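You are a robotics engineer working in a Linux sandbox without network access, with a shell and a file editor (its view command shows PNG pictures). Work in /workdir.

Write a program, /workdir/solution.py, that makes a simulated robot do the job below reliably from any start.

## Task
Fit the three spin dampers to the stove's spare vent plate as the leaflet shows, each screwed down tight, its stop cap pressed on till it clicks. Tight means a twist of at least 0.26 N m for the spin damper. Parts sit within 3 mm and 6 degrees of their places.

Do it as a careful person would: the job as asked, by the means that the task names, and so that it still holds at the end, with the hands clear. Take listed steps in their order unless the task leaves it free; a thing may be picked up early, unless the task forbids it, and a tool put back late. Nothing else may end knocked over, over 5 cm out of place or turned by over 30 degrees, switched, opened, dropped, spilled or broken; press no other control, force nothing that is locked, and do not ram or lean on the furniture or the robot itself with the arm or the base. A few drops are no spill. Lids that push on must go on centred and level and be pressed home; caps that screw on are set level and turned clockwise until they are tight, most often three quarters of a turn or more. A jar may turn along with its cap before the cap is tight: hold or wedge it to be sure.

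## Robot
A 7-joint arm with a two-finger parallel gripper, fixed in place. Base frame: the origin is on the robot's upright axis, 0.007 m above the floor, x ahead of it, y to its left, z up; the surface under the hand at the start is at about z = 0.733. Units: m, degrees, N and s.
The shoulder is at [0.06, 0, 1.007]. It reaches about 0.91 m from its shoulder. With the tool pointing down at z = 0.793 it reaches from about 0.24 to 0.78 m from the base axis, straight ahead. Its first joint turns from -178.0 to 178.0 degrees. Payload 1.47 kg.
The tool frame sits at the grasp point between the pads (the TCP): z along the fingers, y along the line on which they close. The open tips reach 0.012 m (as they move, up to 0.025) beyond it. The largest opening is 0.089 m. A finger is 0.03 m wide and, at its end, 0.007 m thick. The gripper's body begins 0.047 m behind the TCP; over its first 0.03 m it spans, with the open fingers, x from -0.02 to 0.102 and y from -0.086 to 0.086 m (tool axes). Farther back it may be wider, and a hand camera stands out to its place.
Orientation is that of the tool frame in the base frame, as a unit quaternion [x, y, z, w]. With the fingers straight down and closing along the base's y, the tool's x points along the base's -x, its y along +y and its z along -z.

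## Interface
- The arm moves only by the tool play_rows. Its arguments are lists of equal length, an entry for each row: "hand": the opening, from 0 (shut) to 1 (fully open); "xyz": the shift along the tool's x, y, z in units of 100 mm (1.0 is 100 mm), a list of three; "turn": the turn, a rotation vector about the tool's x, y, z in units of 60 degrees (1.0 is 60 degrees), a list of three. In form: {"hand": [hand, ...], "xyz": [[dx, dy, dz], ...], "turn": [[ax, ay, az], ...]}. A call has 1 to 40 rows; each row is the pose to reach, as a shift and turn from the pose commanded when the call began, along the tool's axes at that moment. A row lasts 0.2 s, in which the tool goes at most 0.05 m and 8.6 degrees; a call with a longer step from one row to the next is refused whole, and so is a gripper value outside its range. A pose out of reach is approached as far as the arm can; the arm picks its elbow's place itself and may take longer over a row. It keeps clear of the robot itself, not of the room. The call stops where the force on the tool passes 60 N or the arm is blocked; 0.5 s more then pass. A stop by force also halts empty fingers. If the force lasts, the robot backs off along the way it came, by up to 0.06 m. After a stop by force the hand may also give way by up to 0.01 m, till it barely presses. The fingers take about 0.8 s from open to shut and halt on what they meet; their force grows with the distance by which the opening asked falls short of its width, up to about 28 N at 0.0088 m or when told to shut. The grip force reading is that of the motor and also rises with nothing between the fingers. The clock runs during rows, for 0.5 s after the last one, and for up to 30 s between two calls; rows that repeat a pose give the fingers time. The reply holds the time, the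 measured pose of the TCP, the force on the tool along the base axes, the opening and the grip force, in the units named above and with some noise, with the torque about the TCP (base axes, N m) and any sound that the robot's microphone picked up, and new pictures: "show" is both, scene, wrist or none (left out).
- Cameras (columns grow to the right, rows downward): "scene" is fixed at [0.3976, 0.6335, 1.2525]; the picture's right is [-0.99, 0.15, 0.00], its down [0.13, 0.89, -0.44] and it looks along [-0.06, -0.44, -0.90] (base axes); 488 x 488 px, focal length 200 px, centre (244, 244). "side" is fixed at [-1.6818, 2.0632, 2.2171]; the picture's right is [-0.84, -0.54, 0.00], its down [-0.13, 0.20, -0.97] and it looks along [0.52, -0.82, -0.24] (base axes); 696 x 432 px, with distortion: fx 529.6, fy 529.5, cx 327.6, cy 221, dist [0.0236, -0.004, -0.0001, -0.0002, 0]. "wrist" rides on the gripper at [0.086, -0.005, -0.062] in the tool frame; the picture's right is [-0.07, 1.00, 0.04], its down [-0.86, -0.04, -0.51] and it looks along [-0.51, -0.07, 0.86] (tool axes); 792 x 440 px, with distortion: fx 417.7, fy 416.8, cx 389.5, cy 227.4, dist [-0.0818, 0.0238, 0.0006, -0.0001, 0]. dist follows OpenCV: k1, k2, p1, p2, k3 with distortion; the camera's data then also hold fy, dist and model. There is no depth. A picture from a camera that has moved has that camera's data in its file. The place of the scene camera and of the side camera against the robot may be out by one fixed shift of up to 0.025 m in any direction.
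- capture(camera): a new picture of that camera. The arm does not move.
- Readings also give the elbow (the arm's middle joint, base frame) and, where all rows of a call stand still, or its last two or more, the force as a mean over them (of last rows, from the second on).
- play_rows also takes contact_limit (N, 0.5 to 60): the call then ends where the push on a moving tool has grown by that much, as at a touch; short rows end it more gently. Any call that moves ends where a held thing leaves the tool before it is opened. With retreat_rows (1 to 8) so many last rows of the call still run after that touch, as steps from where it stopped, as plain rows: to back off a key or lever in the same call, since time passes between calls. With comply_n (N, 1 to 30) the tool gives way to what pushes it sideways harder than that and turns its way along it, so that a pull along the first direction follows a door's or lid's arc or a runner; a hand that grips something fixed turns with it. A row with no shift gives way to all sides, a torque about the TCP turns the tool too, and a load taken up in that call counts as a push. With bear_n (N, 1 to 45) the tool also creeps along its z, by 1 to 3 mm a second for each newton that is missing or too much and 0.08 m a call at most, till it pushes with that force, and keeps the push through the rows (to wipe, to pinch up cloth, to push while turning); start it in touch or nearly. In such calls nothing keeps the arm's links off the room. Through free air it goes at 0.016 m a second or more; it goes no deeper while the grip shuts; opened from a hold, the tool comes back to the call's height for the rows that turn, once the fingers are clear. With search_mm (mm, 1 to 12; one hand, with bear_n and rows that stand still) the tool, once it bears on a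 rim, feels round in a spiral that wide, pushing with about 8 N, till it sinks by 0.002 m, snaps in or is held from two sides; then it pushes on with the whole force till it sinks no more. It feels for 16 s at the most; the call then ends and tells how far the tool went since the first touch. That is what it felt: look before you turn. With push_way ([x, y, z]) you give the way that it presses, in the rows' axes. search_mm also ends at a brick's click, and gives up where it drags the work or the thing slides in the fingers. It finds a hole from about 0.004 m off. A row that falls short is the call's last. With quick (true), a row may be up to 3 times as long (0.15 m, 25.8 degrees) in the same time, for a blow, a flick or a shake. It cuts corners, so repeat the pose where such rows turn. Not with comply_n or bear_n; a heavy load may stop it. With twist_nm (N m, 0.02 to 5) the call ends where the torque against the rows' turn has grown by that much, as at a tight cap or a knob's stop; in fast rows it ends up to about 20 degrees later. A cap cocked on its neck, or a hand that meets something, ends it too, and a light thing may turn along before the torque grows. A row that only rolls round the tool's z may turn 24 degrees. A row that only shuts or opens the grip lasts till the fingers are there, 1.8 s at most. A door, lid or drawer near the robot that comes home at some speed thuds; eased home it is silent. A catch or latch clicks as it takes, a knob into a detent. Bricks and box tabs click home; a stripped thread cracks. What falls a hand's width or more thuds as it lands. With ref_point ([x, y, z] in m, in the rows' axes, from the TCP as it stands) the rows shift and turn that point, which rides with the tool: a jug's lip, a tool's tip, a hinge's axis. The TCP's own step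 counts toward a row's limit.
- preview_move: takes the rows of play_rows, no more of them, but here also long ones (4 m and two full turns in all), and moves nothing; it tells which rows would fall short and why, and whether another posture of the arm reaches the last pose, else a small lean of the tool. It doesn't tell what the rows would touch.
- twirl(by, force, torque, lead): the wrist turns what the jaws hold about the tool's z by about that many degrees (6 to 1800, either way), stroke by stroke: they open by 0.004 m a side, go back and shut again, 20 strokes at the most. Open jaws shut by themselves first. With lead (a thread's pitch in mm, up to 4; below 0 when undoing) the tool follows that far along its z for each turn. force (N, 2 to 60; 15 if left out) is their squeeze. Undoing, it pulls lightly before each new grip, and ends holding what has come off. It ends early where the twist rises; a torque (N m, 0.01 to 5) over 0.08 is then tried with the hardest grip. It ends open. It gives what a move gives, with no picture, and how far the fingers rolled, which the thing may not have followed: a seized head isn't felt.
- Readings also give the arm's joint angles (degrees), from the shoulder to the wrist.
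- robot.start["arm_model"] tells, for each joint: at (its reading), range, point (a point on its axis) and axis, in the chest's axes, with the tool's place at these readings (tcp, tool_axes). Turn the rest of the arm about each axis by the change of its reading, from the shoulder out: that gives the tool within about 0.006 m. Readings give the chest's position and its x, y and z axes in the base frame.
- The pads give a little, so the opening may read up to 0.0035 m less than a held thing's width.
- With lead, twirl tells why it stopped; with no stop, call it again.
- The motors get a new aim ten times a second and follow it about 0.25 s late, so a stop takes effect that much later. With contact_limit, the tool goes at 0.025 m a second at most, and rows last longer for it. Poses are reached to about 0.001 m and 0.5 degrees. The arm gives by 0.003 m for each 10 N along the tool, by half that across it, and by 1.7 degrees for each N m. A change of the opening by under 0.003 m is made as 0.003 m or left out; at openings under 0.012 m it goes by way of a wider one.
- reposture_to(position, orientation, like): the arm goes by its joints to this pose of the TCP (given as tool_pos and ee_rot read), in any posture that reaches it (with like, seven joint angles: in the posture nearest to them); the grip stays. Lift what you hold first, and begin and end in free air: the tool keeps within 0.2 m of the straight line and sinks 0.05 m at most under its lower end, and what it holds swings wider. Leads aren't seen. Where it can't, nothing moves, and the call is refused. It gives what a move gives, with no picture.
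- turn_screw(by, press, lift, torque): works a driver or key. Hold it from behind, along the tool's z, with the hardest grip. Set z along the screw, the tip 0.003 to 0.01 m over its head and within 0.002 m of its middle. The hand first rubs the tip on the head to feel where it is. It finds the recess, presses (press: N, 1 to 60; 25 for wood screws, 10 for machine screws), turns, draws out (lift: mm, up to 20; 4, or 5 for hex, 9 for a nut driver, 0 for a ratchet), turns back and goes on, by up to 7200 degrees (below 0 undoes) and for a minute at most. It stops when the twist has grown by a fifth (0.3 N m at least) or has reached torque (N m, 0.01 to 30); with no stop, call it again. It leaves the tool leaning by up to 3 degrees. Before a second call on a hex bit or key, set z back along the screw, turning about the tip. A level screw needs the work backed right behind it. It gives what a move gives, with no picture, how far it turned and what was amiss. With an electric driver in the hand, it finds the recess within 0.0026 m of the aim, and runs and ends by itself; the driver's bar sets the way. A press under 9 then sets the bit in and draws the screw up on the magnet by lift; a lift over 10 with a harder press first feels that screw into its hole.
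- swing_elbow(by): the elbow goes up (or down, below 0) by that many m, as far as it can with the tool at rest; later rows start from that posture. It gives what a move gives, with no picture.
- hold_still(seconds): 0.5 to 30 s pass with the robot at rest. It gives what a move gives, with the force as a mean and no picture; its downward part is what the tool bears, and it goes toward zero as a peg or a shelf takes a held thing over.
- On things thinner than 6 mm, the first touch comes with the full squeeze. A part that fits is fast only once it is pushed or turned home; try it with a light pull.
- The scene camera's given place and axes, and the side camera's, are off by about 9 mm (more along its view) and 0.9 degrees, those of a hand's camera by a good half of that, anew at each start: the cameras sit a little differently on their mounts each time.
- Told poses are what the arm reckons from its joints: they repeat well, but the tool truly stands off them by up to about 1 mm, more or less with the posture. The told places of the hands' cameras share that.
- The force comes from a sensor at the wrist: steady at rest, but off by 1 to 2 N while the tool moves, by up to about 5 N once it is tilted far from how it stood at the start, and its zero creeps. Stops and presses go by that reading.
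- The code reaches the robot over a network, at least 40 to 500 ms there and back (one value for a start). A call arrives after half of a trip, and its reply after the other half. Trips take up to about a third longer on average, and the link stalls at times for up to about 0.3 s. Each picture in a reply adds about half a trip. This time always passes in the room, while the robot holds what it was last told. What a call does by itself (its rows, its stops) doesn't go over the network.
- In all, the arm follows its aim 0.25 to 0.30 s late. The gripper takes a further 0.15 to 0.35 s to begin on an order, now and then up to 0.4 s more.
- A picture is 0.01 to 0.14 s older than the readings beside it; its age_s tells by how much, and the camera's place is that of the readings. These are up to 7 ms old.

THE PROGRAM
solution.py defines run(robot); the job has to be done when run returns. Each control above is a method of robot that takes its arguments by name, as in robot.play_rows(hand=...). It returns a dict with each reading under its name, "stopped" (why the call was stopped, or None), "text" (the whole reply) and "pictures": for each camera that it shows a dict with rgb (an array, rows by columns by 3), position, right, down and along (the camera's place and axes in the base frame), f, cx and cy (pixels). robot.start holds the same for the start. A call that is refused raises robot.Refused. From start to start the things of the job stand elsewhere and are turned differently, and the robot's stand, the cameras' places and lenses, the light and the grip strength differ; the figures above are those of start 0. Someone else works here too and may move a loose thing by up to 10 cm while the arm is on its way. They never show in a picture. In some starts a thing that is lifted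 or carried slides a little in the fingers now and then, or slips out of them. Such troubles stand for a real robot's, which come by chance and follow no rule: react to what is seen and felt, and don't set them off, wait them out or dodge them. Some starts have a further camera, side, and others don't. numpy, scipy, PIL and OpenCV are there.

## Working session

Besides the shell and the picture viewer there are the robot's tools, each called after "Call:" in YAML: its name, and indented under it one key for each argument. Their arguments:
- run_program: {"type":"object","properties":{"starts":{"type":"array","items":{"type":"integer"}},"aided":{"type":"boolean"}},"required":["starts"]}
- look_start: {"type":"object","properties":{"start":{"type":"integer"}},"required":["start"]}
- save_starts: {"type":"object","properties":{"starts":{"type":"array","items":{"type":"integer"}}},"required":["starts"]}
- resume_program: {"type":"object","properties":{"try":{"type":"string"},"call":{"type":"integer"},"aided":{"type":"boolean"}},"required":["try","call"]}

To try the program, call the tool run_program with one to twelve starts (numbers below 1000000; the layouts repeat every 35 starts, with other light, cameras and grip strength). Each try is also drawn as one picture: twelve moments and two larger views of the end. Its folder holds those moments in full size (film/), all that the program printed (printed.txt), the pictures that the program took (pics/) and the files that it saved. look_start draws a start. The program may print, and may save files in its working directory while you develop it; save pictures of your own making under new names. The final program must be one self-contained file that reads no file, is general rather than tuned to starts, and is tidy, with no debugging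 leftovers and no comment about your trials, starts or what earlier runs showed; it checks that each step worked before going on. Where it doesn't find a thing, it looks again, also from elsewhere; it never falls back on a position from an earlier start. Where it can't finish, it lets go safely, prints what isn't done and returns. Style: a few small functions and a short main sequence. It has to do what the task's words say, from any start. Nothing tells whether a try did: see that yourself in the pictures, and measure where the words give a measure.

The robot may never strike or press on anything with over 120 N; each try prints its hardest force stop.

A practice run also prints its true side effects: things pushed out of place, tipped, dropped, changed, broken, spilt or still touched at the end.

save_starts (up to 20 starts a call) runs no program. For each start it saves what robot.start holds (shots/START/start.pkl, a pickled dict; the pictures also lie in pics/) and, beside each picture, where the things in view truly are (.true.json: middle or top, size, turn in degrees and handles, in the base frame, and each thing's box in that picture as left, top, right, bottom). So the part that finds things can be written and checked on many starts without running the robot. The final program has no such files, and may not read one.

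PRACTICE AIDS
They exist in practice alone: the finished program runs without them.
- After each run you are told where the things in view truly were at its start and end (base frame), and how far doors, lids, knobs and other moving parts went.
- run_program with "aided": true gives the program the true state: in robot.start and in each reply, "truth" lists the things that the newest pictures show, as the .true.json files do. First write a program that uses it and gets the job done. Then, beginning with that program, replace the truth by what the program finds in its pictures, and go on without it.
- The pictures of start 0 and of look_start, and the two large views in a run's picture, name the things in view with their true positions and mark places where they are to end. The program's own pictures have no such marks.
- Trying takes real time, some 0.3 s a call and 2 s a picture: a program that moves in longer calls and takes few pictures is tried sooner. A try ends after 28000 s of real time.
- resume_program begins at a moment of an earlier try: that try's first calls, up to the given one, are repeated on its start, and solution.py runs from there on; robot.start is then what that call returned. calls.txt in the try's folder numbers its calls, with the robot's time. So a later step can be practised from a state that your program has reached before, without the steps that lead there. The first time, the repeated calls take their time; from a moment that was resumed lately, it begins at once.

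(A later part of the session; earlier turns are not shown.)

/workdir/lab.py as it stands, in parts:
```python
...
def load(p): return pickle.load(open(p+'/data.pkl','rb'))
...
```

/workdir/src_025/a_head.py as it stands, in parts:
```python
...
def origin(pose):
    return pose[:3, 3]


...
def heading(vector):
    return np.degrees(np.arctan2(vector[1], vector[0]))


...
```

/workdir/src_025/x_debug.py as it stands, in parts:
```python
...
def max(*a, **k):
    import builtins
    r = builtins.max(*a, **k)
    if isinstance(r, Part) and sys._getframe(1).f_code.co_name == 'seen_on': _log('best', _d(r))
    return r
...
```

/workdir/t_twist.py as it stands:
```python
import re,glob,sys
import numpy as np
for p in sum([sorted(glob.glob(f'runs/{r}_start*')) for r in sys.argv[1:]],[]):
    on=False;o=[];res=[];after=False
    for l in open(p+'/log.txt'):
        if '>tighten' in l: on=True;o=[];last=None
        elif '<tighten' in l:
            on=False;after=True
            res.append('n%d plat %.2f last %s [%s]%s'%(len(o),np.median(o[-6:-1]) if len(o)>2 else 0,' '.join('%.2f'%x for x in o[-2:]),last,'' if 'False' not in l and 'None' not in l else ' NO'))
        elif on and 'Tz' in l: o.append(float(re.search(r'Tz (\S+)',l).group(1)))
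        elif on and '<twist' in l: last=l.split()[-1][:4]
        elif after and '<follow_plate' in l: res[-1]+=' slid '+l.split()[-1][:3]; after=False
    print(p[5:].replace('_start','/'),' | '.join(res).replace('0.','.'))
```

Call:
run_program:
  starts: [58,60,62,63,64,65,66,67,69]
  aided: true

```text
start 58: the program ran to its end; ended at 1812 s after 855 calls; force stops 0; side effects: none; picture: runs/026_start58/film.png
truly, at the start (base frame, m): vent plate middle [0.381, 0.431, 0.789], turned -41.0 degrees; spark screen middle [0.514, 0.149, 0.75], turned 58.0 degrees; brass collar middle [0.165, 0.38, 0.739], turned 24.0 degrees; spark screen middle [0.569, 0.287, 0.75], turned 163.0 degrees; brass collar middle [0.366, 0.292, 0.75], turned -152.0 degrees; spark screen middle [0.62, 0.188, 0.75], turned -141.0 degrees; brass collar middle [0.245, 0.373, 0.75], turned 137.0 degrees; spin damper middle [0.143, 0.523, 0.762], turned -115.0 degrees; stop cap middle [0.295, 0.318, 0.753], turned -40.0 degrees; spin damper middle [0.225, 0.604, 0.762], turned 141.0 degrees; stop cap middle [0.332, 0.286, 0.753], turned 23.0 degrees; spin damper middle [0.05, 0.646, 0.757], turned 168.0 degrees; stop cap middle [0.439, 0.229, 0.753], turned 49.0 degrees; damper parts board middle [0.355, 0.403, 0.739], turned -41.0 degrees
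truly, at the end (base frame, m): vent plate middle [0.381, 0.432, 0.789], turned -42.0 degrees; spin damper middle [0.301, 0.505, 0.796], turned -36.0 degrees; spin damper middle [0.462, 0.36, 0.796], turned -88.0 degrees; stop cap middle [0.381, 0.432, 0.833], turned 122.0 degrees; spin damper middle [0.381, 0.432, 0.796], turned 13.0 degrees; stop cap middle [0.301, 0.505, 0.833], turned 51.0 degrees; damper parts board middle [0.356, 0.403, 0.739], turned -42.0 degrees; damper leaflet middle [0.456, 0.649, 0.866], turned -34.0 degrees
Done: damper 1 is tight at 0.83 N m and its cap has clicked on.
Done: damper 2 is tight at 0.83 N m and its cap has clicked on.
Done: damper 3 is tight at 0.82 N m and its cap has clicked on.
fitted 12 []

start 60: the program ran to its end; ended at 1847 s after 836 calls; force stops 0; side effects: none; picture: runs/026_start60/film.png
truly, at the start (base frame, m): vent plate middle [0.405, 0.526, 0.796], turned -39.0 degrees; spark screen middle [0.509, 0.214, 0.751], turned -73.0 degrees; spark screen middle [0.605, 0.378, 0.757], turned -56.0 degrees; brass collar middle [0.346, 0.399, 0.756], turned 132.0 degrees; spark screen middle [0.641, 0.238, 0.757], turned 7.0 degrees; brass collar middle [0.287, 0.449, 0.756], turned 62.0 degrees; spin damper middle [0.109, 0.549, 0.764], turned -43.0 degrees; stop cap middle [0.332, 0.429, 0.76], turned -118.0 degrees; spin damper middle [0.225, 0.679, 0.768], turned 5.0 degrees; stop cap middle [0.393, 0.414, 0.76], turned 98.0 degrees; spin damper middle [0.103, 0.726, 0.768], turned 27.0 degrees; stop cap middle [0.444, 0.271, 0.748], turned -149.0 degrees
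truly, at the end (base frame, m): vent plate middle [0.405, 0.526, 0.796], turned -39.0 degrees; spark screen middle [0.404, 0.526, 0.784], turned -171.0 degrees; spark screen middle [0.49, 0.456, 0.784], turned 72.0 degrees; spark screen middle [0.319, 0.595, 0.784], turned -77.0 degrees; spin damper middle [0.405, 0.526, 0.803], turned 153.0 degrees; stop cap middle [0.49, 0.456, 0.84], turned -14.0 degrees; spin damper middle [0.32, 0.595, 0.803], turned 103.0 degrees; stop cap middle [0.405, 0.526, 0.84], turned 88.0 degrees; spin damper middle [0.49, 0.456, 0.803], turned 143.0 degrees; stop cap middle [0.32, 0.595, 0.84], turned -176.0 degrees; damper parts board middle [0.381, 0.497, 0.745], turned -39.0 degrees; damper leaflet middle [0.491, 0.763, 0.872], turned -31.0 degrees
truly, parts that move: brown mailer front wall turns from 90 (shut) to 0 (open) degrees: 0 at the start, 0 to 0 on the way, 0 at the end; brown mailer right inner wall turns from 90 (shut) to 0 (open) degrees: 0 at the start, 0 to 0 on the way, 0 at the end; brown mailer right outer wall turns from 90 (shut) to 0 (open) degrees: -0 at the start, -0 to -0 on the way, -0 at the end; brown mailer right front ear turns from 90 (shut) to 0 (open) degrees: -0 at the start, -0 to -0 on the way, -0 at the end; brown mailer left back ear turns from 90 (shut) to 0 (open) degrees: 0 at the start, 0 to 0 on the way, 0 at the end; brown mailer left outer wall turns from 90 (shut) to 0 (open) degrees: -0 at the start, -0 to -0 on the way, -0 at the end; brown mailer left inner wall turns from 90 (shut) to 0 (open) degrees: 0 at the start, 0 to 0 on the way, 0 at the end; brown mailer left front ear turns from 90 (shut) to 0 (open) degrees: -0 at the start, -0 to -0 on the way, -0 at the end
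Done: damper 1 is tight at 0.43 N m and its cap has clicked on.
Done: damper 2 is tight at 0.62 N m and its cap has clicked on.
Done: damper 3 is tight at 0.51 N m and its cap has clicked on.
fitted 12 []

start 62: the program ran to its end; ended at 2129 s after 872 calls; force stops 0; side effects: none; picture: runs/026_start62/film.png
truly, at the start (base frame, m): vent plate middle [0.557, 0.415, 0.79], turned -46.0 degrees; spark screen middle [0.665, 0.197, 0.753], turned -43.0 degrees; brass collar middle [0.379, 0.405, 0.753], turned -76.0 degrees; spark screen middle [0.73, 0.245, 0.753], turned -41.0 degrees; brass collar middle [0.483, 0.301, 0.753], turned -2.0 degrees; spark screen middle [0.765, 0.127, 0.753], turned 123.0 degrees; brass collar middle [0.528, 0.224, 0.741], turned -131.0 degrees; spin damper middle [0.357, 0.498, 0.764], turned 153.0 degrees; stop cap middle [0.49, 0.366, 0.756], turned 66.0 degrees; spin damper middle [0.397, 0.6, 0.764], turned 130.0 degrees; stop cap middle [0.517, 0.255, 0.756], turned 99.0 degrees; spin damper middle [0.34, 0.679, 0.764], turned 43.0 degrees; stop cap middle [0.389, 0.36, 0.745], turned -76.0 degrees
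truly, at the end (base frame, m): vent plate middle [0.558, 0.416, 0.79], turned -46.0 degrees; spark screen middle [0.487, 0.49, 0.779], turned -51.0 degrees; spark screen middle [0.559, 0.417, 0.779], turned -35.0 degrees; spark screen middle [0.629, 0.342, 0.779], turned -141.0 degrees; spin damper middle [0.629, 0.342, 0.796], turned 84.0 degrees; stop cap middle [0.487, 0.49, 0.831], turned 166.0 degrees; spin damper middle [0.487, 0.49, 0.796], turned -138.0 degrees; stop cap middle [0.629, 0.342, 0.831], turned -151.0 degrees; spin damper middle [0.558, 0.416, 0.796], turned 33.0 degrees; stop cap middle [0.558, 0.416, 0.831], turned -151.0 degrees; damper parts board middle [0.545, 0.378, 0.742], turned -45.0 degrees; damper leaflet middle [0.659, 0.602, 0.869], turned -43.0 degrees
truly, parts that move: brown mailer front wall turns from 90 (shut) to 0 (open) degrees: 0 at the start, 0 to 0 on the way, 0 at the end; brown mailer right front ear turns from 90 (shut) to 0 (open) degrees: -0 at the start, -0 to -0 on the way, -0 at the end; brown mailer right inner wall turns from 90 (shut) to 0 (open) degrees: -0 at the start, -0 to -0 on the way, -0 at the end; brown mailer right outer wall turns from 90 (shut) to 0 (open) degrees: -0 at the start, -0 to -0 on the way, -0 at the end
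Done: damper 1 is tight at 0.80 N m and its cap has clicked on.
Done: damper 2 is tight at 0.85 N m and its cap has clicked on.
Done: damper 3 is tight at 0.77 N m and its cap has clicked on.
fitted 12 []

start 63: the program ran to its end; ended at 1821 s after 848 calls; force stops 0; side effects: none; picture: runs/026_start63/film.png
truly, at the start (base frame, m): vent plate middle [0.477, 0.346, 0.786], turned -40.0 degrees; spark screen middle [0.566, 0.092, 0.75], turned -174.0 degrees; brass collar middle [0.239, 0.304, 0.738], turned -22.0 degrees; spark screen middle [0.644, 0.203, 0.75], turned -129.0 degrees; brass collar middle [0.35, 0.333, 0.75], turned -101.0 degrees; spark screen middle [0.66, 0.002, 0.746], turned 7.0 degrees; brass collar middle [0.383, 0.263, 0.75], turned 7.0 degrees; spin damper middle [0.215, 0.431, 0.761], turned -95.0 degrees; stop cap middle [0.35, 0.251, 0.753], turned -163.0 degrees; spin damper middle [0.291, 0.526, 0.761], turned -126.0 degrees; stop cap middle [0.405, 0.2, 0.753], turned 108.0 degrees; spin damper middle [0.176, 0.615, 0.757], turned -145.0 degrees; stop cap middle [0.282, 0.37, 0.753], turned -146.0 degrees; damper parts board middle [0.43, 0.324, 0.739], turned -40.0 degrees
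truly, at the end (base frame, m): vent plate middle [0.476, 0.344, 0.786], turned -40.0 degrees; spin damper middle [0.554, 0.28, 0.792], turned -40.0 degrees; stop cap middle [0.554, 0.28, 0.827], turned -89.0 degrees; spin damper middle [0.399, 0.409, 0.792], turned 102.0 degrees; stop cap middle [0.476, 0.344, 0.827], turned -134.0 degrees; spin damper middle [0.476, 0.344, 0.792], turned -30.0 degrees; stop cap middle [0.399, 0.409, 0.827], turned 115.0 degrees; damper parts board middle [0.43, 0.324, 0.739], turned -40.0 degrees; damper leaflet middle [0.668, 0.507, 0.866], turned -42.0 degrees
Done: damper 1 is tight at 0.52 N m and its cap has clicked on.
Done: damper 2 is tight at 0.57 N m and its cap has clicked on.
Done: damper 3 is tight at 0.78 N m and its cap has clicked on.
fitted 12 []

start 64: the program ran to its end; ended at 2234 s after 944 calls; force stops 0; side effects: none; picture: runs/026_start64/film.png
truly, at the start (base frame, m): vent plate middle [0.439, 0.556, 0.804], turned -40.0 degrees; spark screen middle [0.572, 0.242, 0.765], turned 25.0 degrees; spark screen middle [0.623, 0.397, 0.765], turned 159.0 degrees; spark screen middle [0.722, 0.326, 0.765], turned -3.0 degrees; brass collar middle [0.369, 0.41, 0.764], turned -171.0 degrees; spin damper middle [0.149, 0.558, 0.773], turned -119.0 degrees; stop cap middle [0.377, 0.443, 0.768], turned -40.0 degrees; spin damper middle [0.228, 0.722, 0.776], turned 110.0 degrees; stop cap middle [0.427, 0.363, 0.768], turned 1.0 degrees; spin damper middle [0.058, 0.693, 0.773], turned -176.0 degrees; stop cap middle [0.475, 0.414, 0.768], turned 166.0 degrees
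truly, at the end (base frame, m): vent plate middle [0.44, 0.556, 0.804], turned -40.0 degrees; spark screen middle [0.524, 0.484, 0.792], turned 84.0 degrees; spark screen middle [0.354, 0.629, 0.792], turned -159.0 degrees; spark screen middle [0.439, 0.556, 0.792], turned 64.0 degrees; spin damper middle [0.354, 0.629, 0.811], turned 159.0 degrees; spin damper middle [0.44, 0.556, 0.811], turned -151.0 degrees; stop cap middle [0.354, 0.629, 0.85], turned -58.0 degrees; spin damper middle [0.525, 0.484, 0.811], turned -70.0 degrees; stop cap middle [0.44, 0.556, 0.85], turned 60.0 degrees; damper parts board middle [0.406, 0.517, 0.753], turned -40.0 degrees; damper leaflet middle [0.534, 0.811, 0.88], turned -35.0 degrees
truly, parts that move: brown mailer front wall turns from 90 (shut) to 0 (open) degrees: 0 at the start, 0 to 0 on the way, 0 at the end; brown mailer left outer wall turns from 90 (shut) to 0 (open) degrees: -0 at the start, -0 to -0 on the way, -0 at the end; brown mailer left inner wall turns from 90 (shut) to 0 (open) degrees: 0 at the start, 0 to 0 on the way, 0 at the end; brown mailer left front ear turns from 90 (shut) to 0 (open) degrees: -0 at the start, -0 to -0 on the way, -0 at the end
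Done: damper 1 is tight at 0.72 N m and its cap has clicked on.
Done: damper 2 is tight at 0.86 N m and its cap has clicked on.
Done: damper 3 is tight at 0.81 N m and its cap has clicked on.
fitted 12 ['the spark screen has been moved']

start 65: the program ran to its end; ended at 1940 s after 837 calls; force stops 0; side effects: none; picture: runs/026_start65/film.png
truly, at the start (base frame, m): vent plate middle [0.389, 0.509, 0.794], turned -33.0 degrees; spark screen middle [0.479, 0.276, 0.753], turned 41.0 degrees; spark screen middle [0.636, 0.109, 0.741], turned -41.0 degrees; spark screen middle [0.597, 0.386, 0.753], turned -39.0 degrees; brass collar middle [0.406, 0.356, 0.753], turned 81.0 degrees; spin damper middle [0.159, 0.515, 0.765], turned -72.0 degrees; stop cap middle [0.367, 0.4, 0.757], turned -139.0 degrees; spin damper middle [0.139, 0.712, 0.765], turned 60.0 degrees; spin damper middle [0.048, 0.628, 0.765], turned 74.0 degrees; stop cap middle [0.37, 0.303, 0.745], turned -176.0 degrees; damper parts board middle [0.358, 0.488, 0.741], turned -38.0 degrees
truly, at the end (base frame, m): vent plate middle [0.389, 0.51, 0.794], turned -34.0 degrees; spark screen middle [0.389, 0.51, 0.781], turned 154.0 degrees; spark screen middle [0.483, 0.447, 0.781], turned 70.0 degrees; spark screen middle [0.294, 0.572, 0.781], turned 60.0 degrees; spin damper middle [0.389, 0.51, 0.801], turned -178.0 degrees; spin damper middle [0.294, 0.572, 0.801], turned 143.0 degrees; stop cap middle [0.389, 0.51, 0.84], turned -154.0 degrees; spin damper middle [0.483, 0.447, 0.801], turned -97.0 degrees; stop cap middle [0.294, 0.572, 0.84], turned 141.0 degrees; damper parts board middle [0.358, 0.489, 0.741], turned -39.0 degrees; damper leaflet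 middle [0.527, 0.677, 0.868], turned -31.0 degrees
truly, parts that move: brown mailer front wall turns from 90 (shut) to 0 (open) degrees: 0 at the start, 0 to 0 on the way, 0 at the end; brown mailer right outer wall turns from 90 (shut) to 0 (open) degrees: -0 at the start, -0 to -0 on the way, -0 at the end; brown mailer right inner wall turns from 90 (shut) to 0 (open) degrees: 0 at the start, 0 to 0 on the way, 0 at the end
Done: damper 1 is tight at 0.36 N m and its cap has clicked on.
Done: damper 2 is tight at 0.81 N m and its cap has clicked on.
Done: damper 3 is tight at 0.90 N m and its cap has clicked on.
fitted 12 []

start 66: the program ran to its end; ended at 2162 s after 910 calls; force stops 0; side effects: none; picture: runs/026_start66/film.png
truly, at the start (base frame, m): vent plate middle [0.443, 0.48, 0.783], turned -49.0 degrees; spark screen middle [0.549, 0.166, 0.748], turned -95.0 degrees; brass collar middle [0.241, 0.482, 0.747], turned -170.0 degrees; spark screen middle [0.61, 0.328, 0.748], turned -50.0 degrees; brass collar middle [0.305, 0.465, 0.747], turned -165.0 degrees; spark screen middle [0.66, 0.221, 0.748], turned 17.0 degrees; brass collar middle [0.261, 0.409, 0.736], turned -44.0 degrees; spin damper middle [0.198, 0.561, 0.758], turned -142.0 degrees; stop cap middle [0.377, 0.354, 0.751], turned 20.0 degrees; spin damper middle [0.257, 0.658, 0.758], turned -73.0 degrees; stop cap middle [0.357, 0.441, 0.751], turned -176.0 degrees; spin damper middle [0.214, 0.764, 0.758], turned 151.0 degrees; stop cap middle [0.29, 0.355, 0.739], turned -109.0 degrees; damper parts board middle [0.397, 0.459, 0.737], turned -46.0 degrees
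truly, at the end (base frame, m): vent plate middle [0.439, 0.474, 0.783], turned -50.0 degrees; spark screen middle [0.439, 0.474, 0.772], turned 10.0 degrees; spark screen middle [0.376, 0.55, 0.772], turned -109.0 degrees; spark screen middle [0.502, 0.398, 0.772], turned 83.0 degrees; spin damper middle [0.502, 0.399, 0.789], turned -164.0 degrees; spin damper middle [0.375, 0.549, 0.789], turned 153.0 degrees; stop cap middle [0.375, 0.549, 0.823], turned 50.0 degrees; spin damper middle [0.439, 0.474, 0.789], turned 115.0 degrees; stop cap middle [0.439, 0.474, 0.823], turned -28.0 degrees; damper parts board middle [0.398, 0.459, 0.737], turned -46.0 degrees; damper leaflet middle [0.665, 0.609, 0.864], turned -47.0 degrees
truly, parts that move: brown mailer front wall turns from 90 (shut) to 0 (open) degrees: 0 at the start, 0 to 0 on the way, 0 at the end
Done: damper 1 is tight at 0.44 N m and its cap has clicked on.
Done: damper 2 is tight at 0.45 N m and its cap has clicked on.
Done: damper 3 is tight at 0.46 N m and its cap has clicked on.
fitted 12 ['the spark screen has been moved']

start 67: the program ran to its end; ended at 1972 s after 874 calls; force stops 0; side effects: none; picture: runs/026_start67/film.png
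truly, at the start (base frame, m): vent plate middle [0.576, 0.358, 0.791], turned -51.0 degrees; spark screen middle [0.628, 0.078, 0.754], turned -41.0 degrees; brass collar middle [0.541, 0.13, 0.742], turned -56.0 degrees; spark screen middle [0.746, 0.166, 0.754], turned -36.0 degrees; brass collar middle [0.425, 0.343, 0.754], turned 39.0 degrees; spark screen middle [0.716, -0.004, 0.754], turned 111.0 degrees; brass collar middle [0.505, 0.301, 0.754], turned -119.0 degrees; spin damper middle [0.31, 0.491, 0.765], turned -8.0 degrees; stop cap middle [0.519, 0.215, 0.757], turned -128.0 degrees; spin damper middle [0.415, 0.589, 0.765], turned 142.0 degrees; stop cap middle [0.492, 0.251, 0.757], turned -45.0 degrees; spin damper middle [0.273, 0.615, 0.761], turned 39.0 degrees; stop cap middle [0.468, 0.215, 0.746], turned 17.0 degrees
truly, at the end (base frame, m): vent plate middle [0.568, 0.353, 0.791], turned -52.0 degrees; spark screen middle [0.631, 0.271, 0.78], turned 107.0 degrees; spark screen middle [0.504, 0.434, 0.78], turned 13.0 degrees; spark screen middle [0.567, 0.353, 0.78], turned 106.0 degrees; spin damper middle [0.631, 0.272, 0.797], turned 0.0 degrees; stop cap middle [0.504, 0.434, 0.833], turned 179.0 degrees; spin damper middle [0.504, 0.434, 0.797], turned -129.0 degrees; spin damper middle [0.568, 0.353, 0.797], turned -141.0 degrees; stop cap middle [0.568, 0.353, 0.833], turned -81.0 degrees; damper parts board middle [0.556, 0.334, 0.743], turned -51.0 degrees; damper leaflet middle [0.754, 0.497, 0.87], turned -45.0 degrees
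truly, parts that move: brown mailer left outer wall turns from 90 (shut) to 0 (open) degrees: -0 at the start, -0 to -0 on the way, -0 at the end; brown mailer left front ear turns from 90 (shut) to 0 (open) degrees: -0 at the start, -0 to -0 on the way, -0 at the end; brown mailer left inner wall turns from 90 (shut) to 0 (open) degrees: -0 at the start, -0 to -0 on the way, -0 at the end; brown mailer front wall turns from 90 (shut) to 0 (open) degrees: 0 at the start, 0 to 0 on the way, 0 at the end; brown mailer left back ear turns from 90 (shut) to 0 (open) degrees: 0 at the start, 0 to 0 on the way, 0 at the end; brown mailer back wall turns from 90 (shut) to 0 (open) degrees: -0 at the start, -0 to -0 on the way, -0 at the end
Done: damper 1 is tight at 0.46 N m and its cap has clicked on.
Done: damper 2 is tight at 0.44 N m and its cap has clicked on.
Done: damper 3 is tight at 0.47 N m and its cap has clicked on.
fitted 12 []

start 69: the program ran to its end; ended at 2137 s after 939 calls; force stops 0; side effects: none; picture: runs/026_start69/film.png
truly, at the start (base frame, m): vent plate middle [0.424, 0.368, 0.794], turned -48.0 degrees; spark screen middle [0.527, 0.034, 0.752], turned 128.0 degrees; brass collar middle [0.264, 0.36, 0.753], turned 66.0 degrees; spark screen middle [0.622, 0.174, 0.754], turned -9.0 degrees; brass collar middle [0.304, 0.325, 0.753], turned -109.0 degrees; spark screen middle [0.699, 0.111, 0.754], turned -38.0 degrees; brass collar middle [0.418, 0.181, 0.753], turned 100.0 degrees; spin damper middle [0.199, 0.425, 0.766], turned -155.0 degrees; stop cap middle [0.269, 0.281, 0.745], turned -42.0 degrees; spin damper middle [0.265, 0.551, 0.766], turned 125.0 degrees; stop cap middle [0.362, 0.271,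 0.757], turned 33.0 degrees; spin damper middle [0.185, 0.616, 0.766], turned -138.0 degrees; stop cap middle [0.459, 0.133, 0.757], turned -142.0 degrees; damper parts board middle [0.408, 0.337, 0.742], turned -46.0 degrees
truly, at the end (base frame, m): vent plate middle [0.424, 0.368, 0.794], turned -49.0 degrees; spark screen middle [0.423, 0.368, 0.782], turned 115.0 degrees; spark screen middle [0.497, 0.284, 0.782], turned 54.0 degrees; spark screen middle [0.35, 0.453, 0.782], turned -63.0 degrees; spin damper middle [0.35, 0.453, 0.801], turned 155.0 degrees; stop cap middle [0.424, 0.368, 0.839], turned 117.0 degrees; spin damper middle [0.498, 0.284, 0.801], turned -169.0 degrees; stop cap middle [0.35, 0.453, 0.839], turned -12.0 degrees; spin damper middle [0.424, 0.368, 0.801], turned 143.0 degrees; stop cap middle [0.498, 0.284, 0.839], turned 16.0 degrees; damper parts board middle [0.408, 0.337, 0.742], turned -46.0 degrees; damper leaflet middle [0.561, 0.584, 0.869], turned -47.0 degrees
truly, parts that move: brown mailer front wall turns from 90 (shut) to 0 (open) degrees: 0 at the start, 0 to 0 on the way, 0 at the end; brown mailer left front ear turns from 90 (shut) to 0 (open) degrees: -0 at the start, -0 to -0 on the way, -0 at the end; brown mailer right front ear turns from 90 (shut) to 0 (open) degrees: -0 at the start, -0 to -0 on the way, -0 at the end; brown mailer left outer wall turns from 90 (shut) to 0 (open) degrees: -0 at the start, -0 to -0 on the way, -0 at the end; brown mailer left inner wall turns from 90 (shut) to 0 (open) degrees: 0 at the start, 0 to 0 on the way, 0 at the end
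Done: damper 1 is tight at 0.56 N m and its cap has clicked on.
Done: damper 2 is tight at 0.77 N m and its cap has clicked on.
Done: damper 3 is tight at 0.55 N m and its cap has clicked on.
fitted 12 []
```

```bash
cd /workdir; python lg.py 026; python t_twist.py 026 2>&1 | cut -c1-200 | head -40
```

```text
start58  
start60  
start62 269 lean5; 310 bear; 738 bear; 842 bear 
start63  
start64 110 lean5; 141 !spark screen has been moved; 329 lean10 
start65 766 bear 
start66 47 !spark screen has been moved; 452 lean15 
start67  
start69 762 bear; 846 lean90; 871 lean30 
026/58 n28 plat .36 last .36 .81 [.81] slid .5 | n28 plat .35 last .34 .77 [.82] slid 1.0 | n28 plat .40 last .39 .77 [.80] slid .7
026/60 n25 plat .23 last .27 .45 [.40] slid .3 | n27 plat .30 last .31 .61 [.59] slid .3 | n25 plat .29 last .28 .50 [.49] slid .6
026/62 n28 plat .30 last .31 .82 [.81] slid .5 | n28 plat .26 last .35 .85 [.85] slid .5 | n27 plat .29 last .29 .78 [.76] slid .7
026/63 n26 plat .36 last .36 .51 [.52] slid .6 | n25 plat .31 last .31 .55 [.58] slid .6 | n29 plat .35 last .36 .79 [.79] slid .8
026/64 n29 plat .32 last .29 .71 [.69] slid .4 | n29 plat .33 last .32 .82 [.84] slid .6 | n27 plat .35 last .35 .83 [.80] slid .7
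026/65 n20 plat .31 last .38 .40 [.36] slid .4 | n31 plat .43 last .35 .91 [.82] slid .1 | n29 plat .42 last .49 .81 [.91] slid .7
026/66 n26 plat .22 last .22 .45 [.43] slid .6 | n16 plat .22 last .22 .43 [.43] slid 1.0 | n21 plat .25 last .25 .46 [.45] slid .6
026/67 n32 plat .46 last .47 .48 [.45] slid .3 | n25 plat .46 last .46 .46 [.43] slid .7 | n33 plat .39 last .45 .49 [.46] slid .4
026/69 n32 plat .36 last .29 .53 [.54] slid .6 | n29 plat .36 last .36 .75 [.75] slid .6 | n31 plat .40 last .40 .49 [.51] slid .8
```

View /workdir/runs/026_start67/film.png

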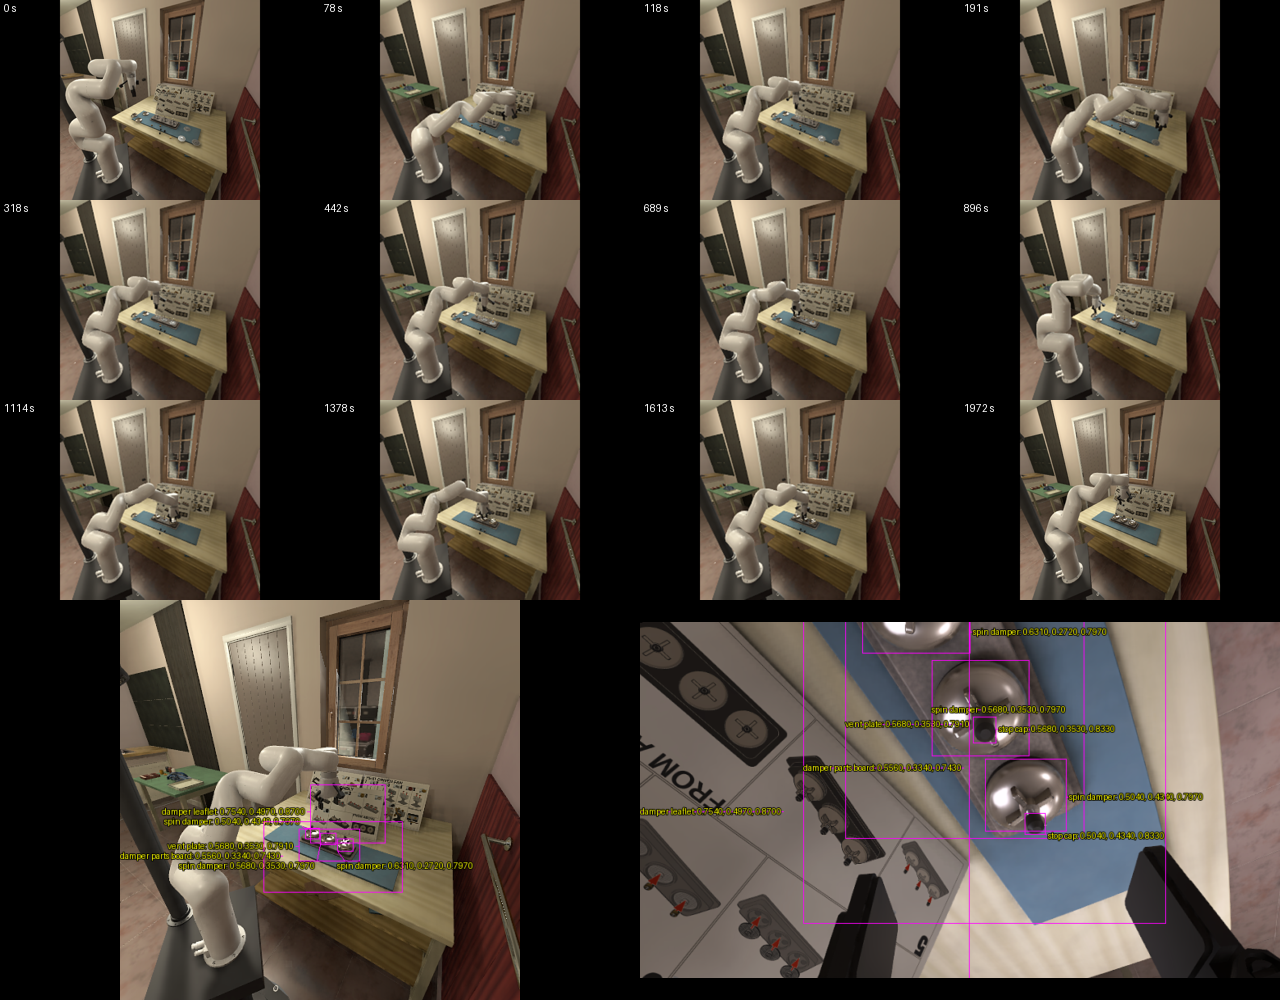

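```bash
cd /workdir && for s in 66 67; do echo == $s; grep -E "<follow_plate|>fit |>press_cap|>screw_down|>thread_on" runs/026_start$s/log.txt | awk '{ if ($3=="<follow_plate") { if ($4+0>1.0) print $1,$3,$4 } else if ($3==">fit") print $1,$3,$4,$5,$6 }' | tr '\n' ';'; echo; done; cat t_twist.py
```

```text
== 66
34 >fit spark screen 0;50 >fit spark screen 0;103 >fit spark screen 1;138 >fit spark screen 2;173 >fit brass collar 0;218 >fit brass collar 1;253 >fit brass collar 2;289 >fit spin damper 0;444 >fit spin damper 1;605 <follow_plate 1.094;605 >fit spin damper 2;745 >fit stop cap 0;806 <follow_plate 2.276;806 >fit stop cap 1;858 <follow_plate 4.712;858 >fit stop cap 2;909 <follow_plate 3.782;
== 67
33 >fit spark screen 0;67 >fit spark screen 1;102 >fit spark screen 2;137 >fit brass collar 0;182 >fit brass collar 1;217 >fit brass collar 2;251 >fit spin damper 0;412 >fit spin damper 1;556 >fit spin damper 2;707 >fit stop cap 0;739 <follow_plate 1.328;769 <follow_plate 3.372;769 >fit stop cap 1;821 <follow_plate 4.965;821 >fit stop cap 2;873 <follow_plate 4.636;
import re,glob,sys
import numpy as np
for p in sum([sorted(glob.glob(f'runs/{r}_start*')) for r in sys.argv[1:]],[]):
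    on=False;o=[];res=[];after=False
    for l in open(p+'/log.txt'):
        if '>tighten' in l: on=True;o=[];last=None
        elif '<tighten' in l:
            on=False;after=True
            res.append('n%d plat %.2f last %s [%s]%s'%(len(o),np.median(o[-6:-1]) if len(o)>2 else 0,' '.join('%.2f'%x for x in o[-2:]),last,'' if 'False' not in l and 'None' not in l else ' NO'))
        elif on and 'Tz' in l: o.append(float(re.search(r'Tz (\S+)',l).group(1)))
        elif on and '<twist' in l: last=l.split()[-1][:4]
        elif after and '<follow_plate' in l: res[-1]+=' slid '+l.split()[-1][:3]; after=False
    print(p[5:].replace('_start','/'),' | '.join(res).replace('0.','.'))
```

```bash
cd /workdir && python - <<'E'
import re
for s in (65,66,67,58):
    L=open(f'runs/026_start{s}/log.txt').read().split('\n'); on=False
    for l in L:
        if '>tighten' in l: on=True; o=[]
        elif '<tighten' in l: on=False; print(s,' '.join(o),'=>',l.split()[-1])
        elif on and 'Tz' in l: o.append('%d'%round(100*float(l.split('Tz')[1].split()[0])))
        elif on and '<twist' in l: o.append('['+l.split()[-1]+']')
E
```

```text
65 10 14 16 16 18 20 20 22 24 25 23 27 27 29 30 29 35 31 38 [0.293] 40 [0.360] => 0.360
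65 15 13 13 16 13 22 14 25 22 26 29 25 27 32 33 34 35 35 39 33 41 34 40 28 45 44 40 43 43 35 91 [0.820] => 0.810
65 18 21 18 22 20 12 20 26 28 30 31 32 30 25 23 36 25 28 26 29 34 34 37 42 [0.357] 42 40 42 49 81 [0.913] => 0.902
66 8 10 10 12 13 13 15 15 17 18 17 19 18 20 20 20 21 22 21 21 21 21 22 23 22 45 [0.430] => 0.440
66 16 17 19 18 19 21 21 22 22 22 22 23 22 22 22 43 [0.437] => 0.447
66 15 14 17 18 19 19 19 22 21 23 23 23 25 24 24 25 24 25 24 25 46 [0.457] => 0.457
67 12 12 12 16 16 18 20 19 23 24 26 27 26 31 31 33 35 36 37 38 41 41 42 43 43 45 46 46 47 45 47 48 [0.453] => 0.460
67 23 25 24 27 28 28 31 32 33 35 37 38 40 41 41 42 44 43 46 45 46 46 45 46 46 [0.437] => 0.438
67 11 15 16 16 15 20 20 21 22 23 25 26 26 28 29 30 31 26 34 36 36 37 38 39 38 38 38 39 38 39 42 45 49 [0.460] => 0.475
58 15 16 17 17 18 19 22 22 25 25 25 26 27 25 28 32 31 29 36 36 35 36 31 36 36 36 36 81 [0.817] => 0.827
58 14 15 16 17 18 19 20 22 23 24 25 24 27 29 29 30 32 32 33 35 35 34 35 35 35 33 34 77 [0.823] => 0.833
58 17 18 19 18 19 23 25 24 26 25 29 29 29 33 34 35 36 36 36 40 39 40 40 41 41 40 39 77 [0.803] => 0.817
```

```bash
cd /workdir && python t_twist.py 023 022 019 2>&1 | cut -c1-200; python lg.py 026 67 375 412 | cut -c1-130
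```

```text
023/10 n28 plat .28 last .32 .82 [.81] slid .3 | n23 plat .22 last .12 .58 [.56] slid .3 | n29 plat .30 last .30 .73 [.75] slid .6
023/11 n25 plat .28 last .27 .46 [.44] slid .8 | n27 plat .28 last .35 .46 [.43] slid .6 | n27 plat .31 last .39 .45 [.43] slid .9
023/13 n27 plat .30 last .28 .43 [.42] slid .7 | n26 plat .26 last .26 .54 [.54] slid .6 | n27 plat .29 last .29 .75 [.74] slid .9
023/14 n28 plat .32 last .31 .52 [.51] slid .4 | n30 plat .36 last .35 .66 [.63] slid .8 | n28 plat .34 last .33 .55 [.58] slid .7
023/19 n29 plat .34 last .34 .77 [.75] slid .2 | n28 plat .37 last .35 .75 [.72] slid .8 | n31 plat .37 last .37 .74 [.72] slid .7
023/21 n26 plat .28 last .37 .70 [.64] slid .7 | n24 plat .23 last .23 .54 [.56] slid .6
023/4 n30 plat .28 last .36 .41 [.40] slid .9 | n25 plat .32 last .32 .42 [.40] slid .4 | n27 plat .31 last .39 .44 [.43] slid .6
023/6 n29 plat .28 last .37 .42 [.41] slid .7 | n28 plat .24 last .38 .45 [.42] slid .8 | n26 plat .25 last .22 .38 [.36] slid .8
022/35 n27 plat .37 last .38 .84 [.87] slid .4 | n18 plat .38 last .39 .41 [.40] slid .7 | n25 plat .41 last .40 .54 [.47] slid .6
022/38 n20 plat .15 last .15 .45 [.45] slid .4 | n21 plat .17 last .16 .46 [.44] slid .3 | n21 plat .17 last .22 .44 [.45] slid .6
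022/42 n30 plat .34 last .34 .38 [.37] slid .7 | n26 plat .31 last .32 .47 [.45] slid .1 | n28 plat .27 last .35 .45 [.43] slid .5
022/51 n23 plat .21 last .22 .51 [.53] slid .4 | n22 plat .22 last .23 .76 [.72] slid .5 | n19 plat .12 last .11 .38 [.36] slid .7
022/52 n22 plat .38 last .40 .41 [.39] slid .8 | n20 plat .35 last .36 .39 [.38] slid .5 | n21 plat .34 last .37 .38 [.36] slid .8
022/53 n21 plat .21 last .19 .57 [.54] slid .2 | n23 plat .24 last .36 .86 [.83] slid .4 | n19 plat .20 last .19 .50 [.49] slid .6
022/55 n28 plat .34 last .32 .60 [.60] slid .8 | n30 plat .34 last .33 .76 [.75] slid .1 | n30 plat .35 last .32 .60 [.56] slid .4
022/57 n26 plat .28 last .28 .51 [.42] slid .9 | n26 plat .20 last .17 .54 [.53] slid .8 | n26 plat .25 last .26 .43 [.47] slid .9
019/1 n28 plat .34 last .34 .82 [.81] slid .5 | n31 plat .38 last .38 .67 [.70] slid 1.1 | n31 plat .35 last .35 .52 [.56] slid .7
019/12 n26 plat .37 last .39 .39 [.36] slid .8 | n32 plat .40 last .40 .78 [.81] slid .5 | n22 plat .33 last .38 .39 [.37] slid .6
019/33 n24 plat .26 last .35 .79 [.77] slid .8 | n24 plat .25 last .24 .43 [.41] slid .8 | n25 plat .27 last .25 .72 [.73] slid .5
019/5 n21 plat .38 last .39 .39 [.37] slid .6 | n31 plat .36 last .37 .43 [.43] slid .7 | n27 plat .37 last .35 .83 [.84] slid .7
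019/8 n16 plat .21 last .36 .43 [.42] slid .6 | n25 plat .28 last .33 .45 [.42] slid .8 | n22 plat .23 last .23 .40 [.40] slid .7
019/9 n24 plat .22 last .32 .54 [.53] slid .2 | n25 plat .24 last .27 .52 [.50] slid .4 | n28 plat .25 last .35 .48 [.47] slid .9
375 ~ [511.3 439. 824.3] j7 -112 F [0.3 0. 0.4] Tz 0.2 w 52.7
376 ~ [511.3 439. 824.3] j7 -111 F [0.5 0.3 0.4] Tz 0.19 w 52.7
377 ~ [511.3 439. 824.3] j7 -111 F [0.1 -0.2 0.5] Tz 0.23 w 52.7
378 ~ [511.3 439. 824.3] j7 -110 F [0. -0.1 0.4] Tz 0.24 w 52.7
379 ~ [511.3 439. 824.3] j7 -109 F [0.2 0. 0.1] Tz 0.26 w 52.7
380 ~ [511.3 439. 824.3] j7 -108 F [0.1 -0.2 0.1] Tz 0.27 w 52.7
381 ~ [511.3 439. 824.3] j7 -108 F [0.2 -0.2 0.3] Tz 0.26 w 52.7
382 ~ [511.3 439. 824.3] j7 -107 F [0.5 -0.3 0.5] Tz 0.31 w 52.7
383 ~ [511.3 439. 824.3] j7 -106 F [0.3 -0.2 0.5] Tz 0.31 w 52.7
384 ~ [511.3 439. 824.2] j7 -106 F [0.4 -0.4 0.3] Tz 0.33 w 52.7
385 ~ [511.3 439. 824.2] j7 -105 F [0.3 -0.3 0.4] Tz 0.35 w 52.7
386 ~ [511.3 439.1 824.2] j7 -104 F [0.3 0. 0.3] Tz 0.36 w 52.7
387 ~ [511.3 439.1 824.2] j7 -104 F [0.2 -0.1 0.4] Tz 0.37 w 52.7
388 ~ [511.3 439.1 824.2] j7 -103 F [-0.1 -0.1 0.4] Tz 0.38 w 52.7
389 ~ [511.3 439.1 824.2] j7 -102 F [-0.4 0. 0.1] Tz 0.41 w 52.7
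390 ~ [511.3 439.1 824.2] j7 -101 F [-0.1 0.1 0.2] Tz 0.41 w 52.7
391 ~ [511.2 439.2 824.2] j7 -100 F [0. 0.2 0.5] Tz 0.42 w 52.7
392 ~ [511.2 439.2 824.2] j7 -100 F [0.3 0.3 0.5] Tz 0.43 w 52.7
393 ~ [511.2 439.3 824.2] j7 -99 F [0.3 0.3 0.4] Tz 0.43 w 52.7
394 ~ [511.1 439.3 824.2] j7 -98 F [0.3 0. 0.4] Tz 0.45 w 52.7
395 ~ [511. 439.3 824.3] j7 -98 F [0.5 -0.3 0.2] Tz 0.46 w 53.0
396 ~ [510.9 439.3 824.3] j7 -97 F [0.3 -0.1 0.3] Tz 0.46 w 53.0
397 ~ [511.1 439.3 824.3] j7 -96 F [0.2 -0.2 0.7] Tz 0.47 w 53.0
398 ~ [511.1 439.3 824.3] j7 -95 F [0.4 -0.5 0.3] Tz 0.45 w 53.0
399 ~ [511.1 439.3 824.3] j7 -95 F [0.4 -0.3 0.5] Tz 0.47 w 53.0
400 ~ [511.1 439.3 824.3] j7 -94 F [0.5 -0.3 0.6] Tz 0.48 w 53.0
403 <twist 0.453
403 <tighten 0.460
404 ~ [510.9 438.4 824.3] j7 -93 F [0.3 0.3 0.3] Tz 0.0 w 62.6
405 ~ [510.9 438.7 854.4] j7 -93 F [0.4 -0.2 0.2] Tz -0.02 w 62.6
405 >seen_on spin damper 0
406 ~ [511.1 438.4 918.4] j7 -93 F [0.1 -0.1 0.] Tz -0.01 w 62.6
407 ~ repo [511.9 438.6 921.8] j7 -109 F [0.3 -0.2 0.6] Tz -0.01 w 62.6
409 ~ repo [511.4 438.8 922.3] j7 -0 F [0.1 0.1 0.2] Tz -0.01 w 62.6
411 ~ repo [511.5 438.7 922.2] j7 110 F [0.6 0. 0.4] Tz 0.0 w 62.6
412 <follow_plate 0.322
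412 best damper@[511.2 438.9 795.7] t1 q0.54 err[-0.8 -0.1 -1.3] tt0
412 <settle screen@[510.8 439.4 778.5] t10 q0.31 err[-0.2 0.4 -1.5] tt0
412 <seen_on damper@[511.2 438.9 795.7] t1 q0.54 err[-0.8 -0.1 -1.3] tt0
412 >fit spin damper 1 0
412 >measure spin damper [308.5 490.5 764.] 28.000
```

```bash
cd /workdir && cat > t_slip.py <<'E'
exec(open('lab.py').read())
import sys,re
for p in sum([sorted(glob.glob(f'runs/{r}_start*')) for r in sys.argv[1:]],[]):
    D=load(p); L=D['log']; lines=open(p+'/log.txt').read().split('\n'); j7={}; out=[]; W={}
    for l in lines:
        m=re.match(r'\s*(\d+) .*j7 (\S+).*Tz (\S+) w (\S+)',l)
        if m: j7[int(m[1])]=float(m[2]); W[int(m[1])]=float(m[3]),float(m[4])
    for l in lines:
        if '<tighten' in l:
            n=int(l.split()[0]); k=max(k for k in j7 if k<=n); c=[c for c in L if c['n']>n][1]
            h=heading(c['tool'][:3,0])+j7.get(c['n']-1,0)-j7[k]
            T=[t for t in c['truth'] if t['name']=='spin damper']
            if not T: continue
            t=min(T,key=lambda t:norm(np.multiply(t['centre'],1000)[:2]-origin(c['tool'])[:2]))
            out.append('T%.2f slip%3.0f dw%.1f'%(W[k][0],(t['yaw']-h+45)%90-45,W[k][1]-54*D['bench']['scale']))
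    print(p[5:],'s%.2f'%D['bench']['scale'],' | '.join(out))
E
python t_slip.py 026 023 022; grep -m3 -n "gripper_force\|grip" runs/026_start67/calls.txt | cut -c1-200
```

```text
026_start58 s1.03 T0.81 slip  0 dw-0.2 | T0.77 slip  1 dw0.2 | T0.77 slip -0 dw0.2
026_start60 s1.05 T0.45 slip  5 dw0.4 | T0.61 slip  4 dw-0.1 | T0.50 slip  4 dw-0.1
026_start62 s0.97 T0.82 slip -2 dw-0.3 | T0.85 slip  2 dw-0.3 | T0.78 slip -2 dw0.0
026_start63 s0.96 T0.51 slip -2 dw0.0 | T0.55 slip  3 dw0.0 | T0.79 slip  3 dw0.0
026_start64 s1.06 T0.71 slip  2 dw0.2 | T0.82 slip -0 dw0.2 | T0.83 slip -1 dw0.2
026_start65 s1.08 T0.40 slip  1 dw-0.4 | T0.91 slip  5 dw-0.4 | T0.81 slip  4 dw0.0
026_start66 s0.94 T0.45 slip  1 dw0.1 | T0.43 slip -0 dw0.1 | T0.46 slip  1 dw0.1
026_start67 s0.98 T0.48 slip  3 dw0.1 | T0.46 slip  2 dw0.1 | T0.49 slip  1 dw0.1
026_start69 s1.07 T0.53 slip  1 dw0.0 | T0.75 slip  2 dw0.0 | T0.49 slip -1 dw0.0
023_start10 s1.06 T0.82 slip  1 dw0.1 | T0.58 slip  8 dw0.1 | T0.73 slip -2 dw0.1
023_start11 s1.08 T0.46 slip  2 dw-0.1 | T0.46 slip  1 dw-0.1 | T0.45 slip  2 dw-0.1
023_start13 s0.98 T0.43 slip  2 dw0.0 | T0.54 slip  3 dw0.0 | T0.75 slip  4 dw0.0
023_start14 s1.00 T0.52 slip  1 dw-0.1 | T0.66 slip  1 dw-0.1 | T0.55 slip  2 dw-0.1
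023_start19 s1.02 T0.77 slip -1 dw-0.3 | T0.75 slip  7 dw-0.3 | T0.74 slip -2 dw0.1
023_start21 s1.02 T0.70 slip  3 dw-0.0 | T0.54 slip  2 dw-0.0
023_start4 s1.04 T0.41 slip  0 dw-0.1 | T0.42 slip  2 dw-0.1 | T0.44 slip  0 dw-0.1
023_start6 s0.98 T0.42 slip  1 dw-0.3 | T0.45 slip  9 dw-0.3 | T0.38 slip  8 dw-0.3
022_start35 s0.95 T0.84 slip -0 dw-0.2 | T0.41 slip  2 dw0.1 | T0.54 slip  2 dw0.1
022_start38 s0.96 T0.45 slip  5 dw-0.1 | T0.46 slip  4 dw-0.1 | T0.44 slip  5 dw-0.1
022_start42 s1.07 T0.38 slip -0 dw-0.0 | T0.47 slip  7 dw-0.0 | T0.45 slip -1 dw-0.0
022_start51 s1.05 T0.51 slip -1 dw-0.0 | T0.76 slip  5 dw-0.0 | T0.38 slip  5 dw-0.0
022_start52 s0.97 T0.41 slip -1 dw-0.2 | T0.39 slip  7 dw-0.2 | T0.38 slip  6 dw-0.2
022_start53 s0.99 T0.57 slip  2 dw0.2 | T0.86 slip  3 dw0.2 | T0.50 slip  4 dw0.2
022_start55 s1.05 T0.60 slip  1 dw0.2 | T0.76 slip  2 dw0.2 | T0.60 slip  2 dw0.2
022_start57 s1.06 T0.51 slip  1 dw0.1 | T0.54 slip  4 dw-0.1 | T0.43 slip  2 dw0.1
```

```bash
cd /workdir && for d in runs/019_* runs/022_* runs/023_* runs/026_*; do echo -n "$d T:"; grep "<tighten" $d/log.txt | awk '{printf " %s",$4}'; echo -n " slides:"; awk '/>fit stop cap/{on=1} on&&/<follow_plate/{ if ($4+0>1.5) printf " %.1f",$4}' $d/log.txt; echo -n "  snapF:"; grep snap $d/log.txt | grep -o "bear_n': [0-9]*" | awk '{printf " %s",$2}'; echo; done | sed 's/runs\///'
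```

```text
019_start1 T: True True True slides:  snapF: 12 12 12
019_start12 T: True True True slides:  snapF: 32 38 38
019_start33 T: True True True slides:  snapF: 21 26 32
019_start5 T: True True True slides:  snapF: 38 32 38
019_start8 T: True True True slides:  snapF: 45 45 38
019_start9 T: True True True slides:  snapF: 38 45 38
022_start35 T: True True True slides:  snapF: 14 14 20
022_start38 T: True True True slides:  snapF: 14 14 14
022_start42 T: True True True slides:  snapF: 32 38 32
022_start51 T: True True True slides:  snapF: 8 14 14
022_start52 T: True True True slides:  snapF: 8 14 14
022_start53 T: True True True slides:  snapF: 8 8 8
022_start55 T: True True True slides:  snapF: 32 26 32
022_start57 T: True True True slides:  snapF: 38 32 38
023_start10 T: 0.813 0.563 0.742 slides:  snapF: 38 38 38
023_start11 T: 0.448 0.440 0.443 slides:  snapF: 8 8 7
023_start13 T: 0.423 0.523 0.737 slides:  snapF: 20 20 26
023_start14 T: 0.505 0.617 0.552 slides:  snapF: 38 45 45
023_start19 T: 0.768 0.723 0.715 slides:  snapF: 38 32 38
023_start21 T: 0.628 0.550 slides:  snapF: 14
023_start4 T: 0.413 0.405 0.442 slides:  snapF: 26 38 38
023_start6 T: 0.413 0.415 0.372 slides:  snapF: 45 20 32
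026_start58 T: 0.827 0.833 0.817 slides:  snapF: 32 32 32
026_start60 T: 0.428 0.617 0.512 slides:  snapF: 32 20 26
026_start62 T: 0.802 0.848 0.770 slides:  snapF: 38 38 32
026_start63 T: 0.518 0.568 0.783 slides:  snapF: 26 26 32
026_start64 T: 0.717 0.862 0.810 slides:  snapF: 32 20 32
026_start65 T: 0.360 0.810 0.902 slides:  snapF: 14 7 8
026_start66 T: 0.440 0.447 0.457 slides:  snapF: 26 38 32
026_start67 T: 0.460 0.438 0.475 slides:  snapF: 32 38 38
026_start69 T: 0.558 0.767 0.550 slides:  snapF: 32 20 20
```

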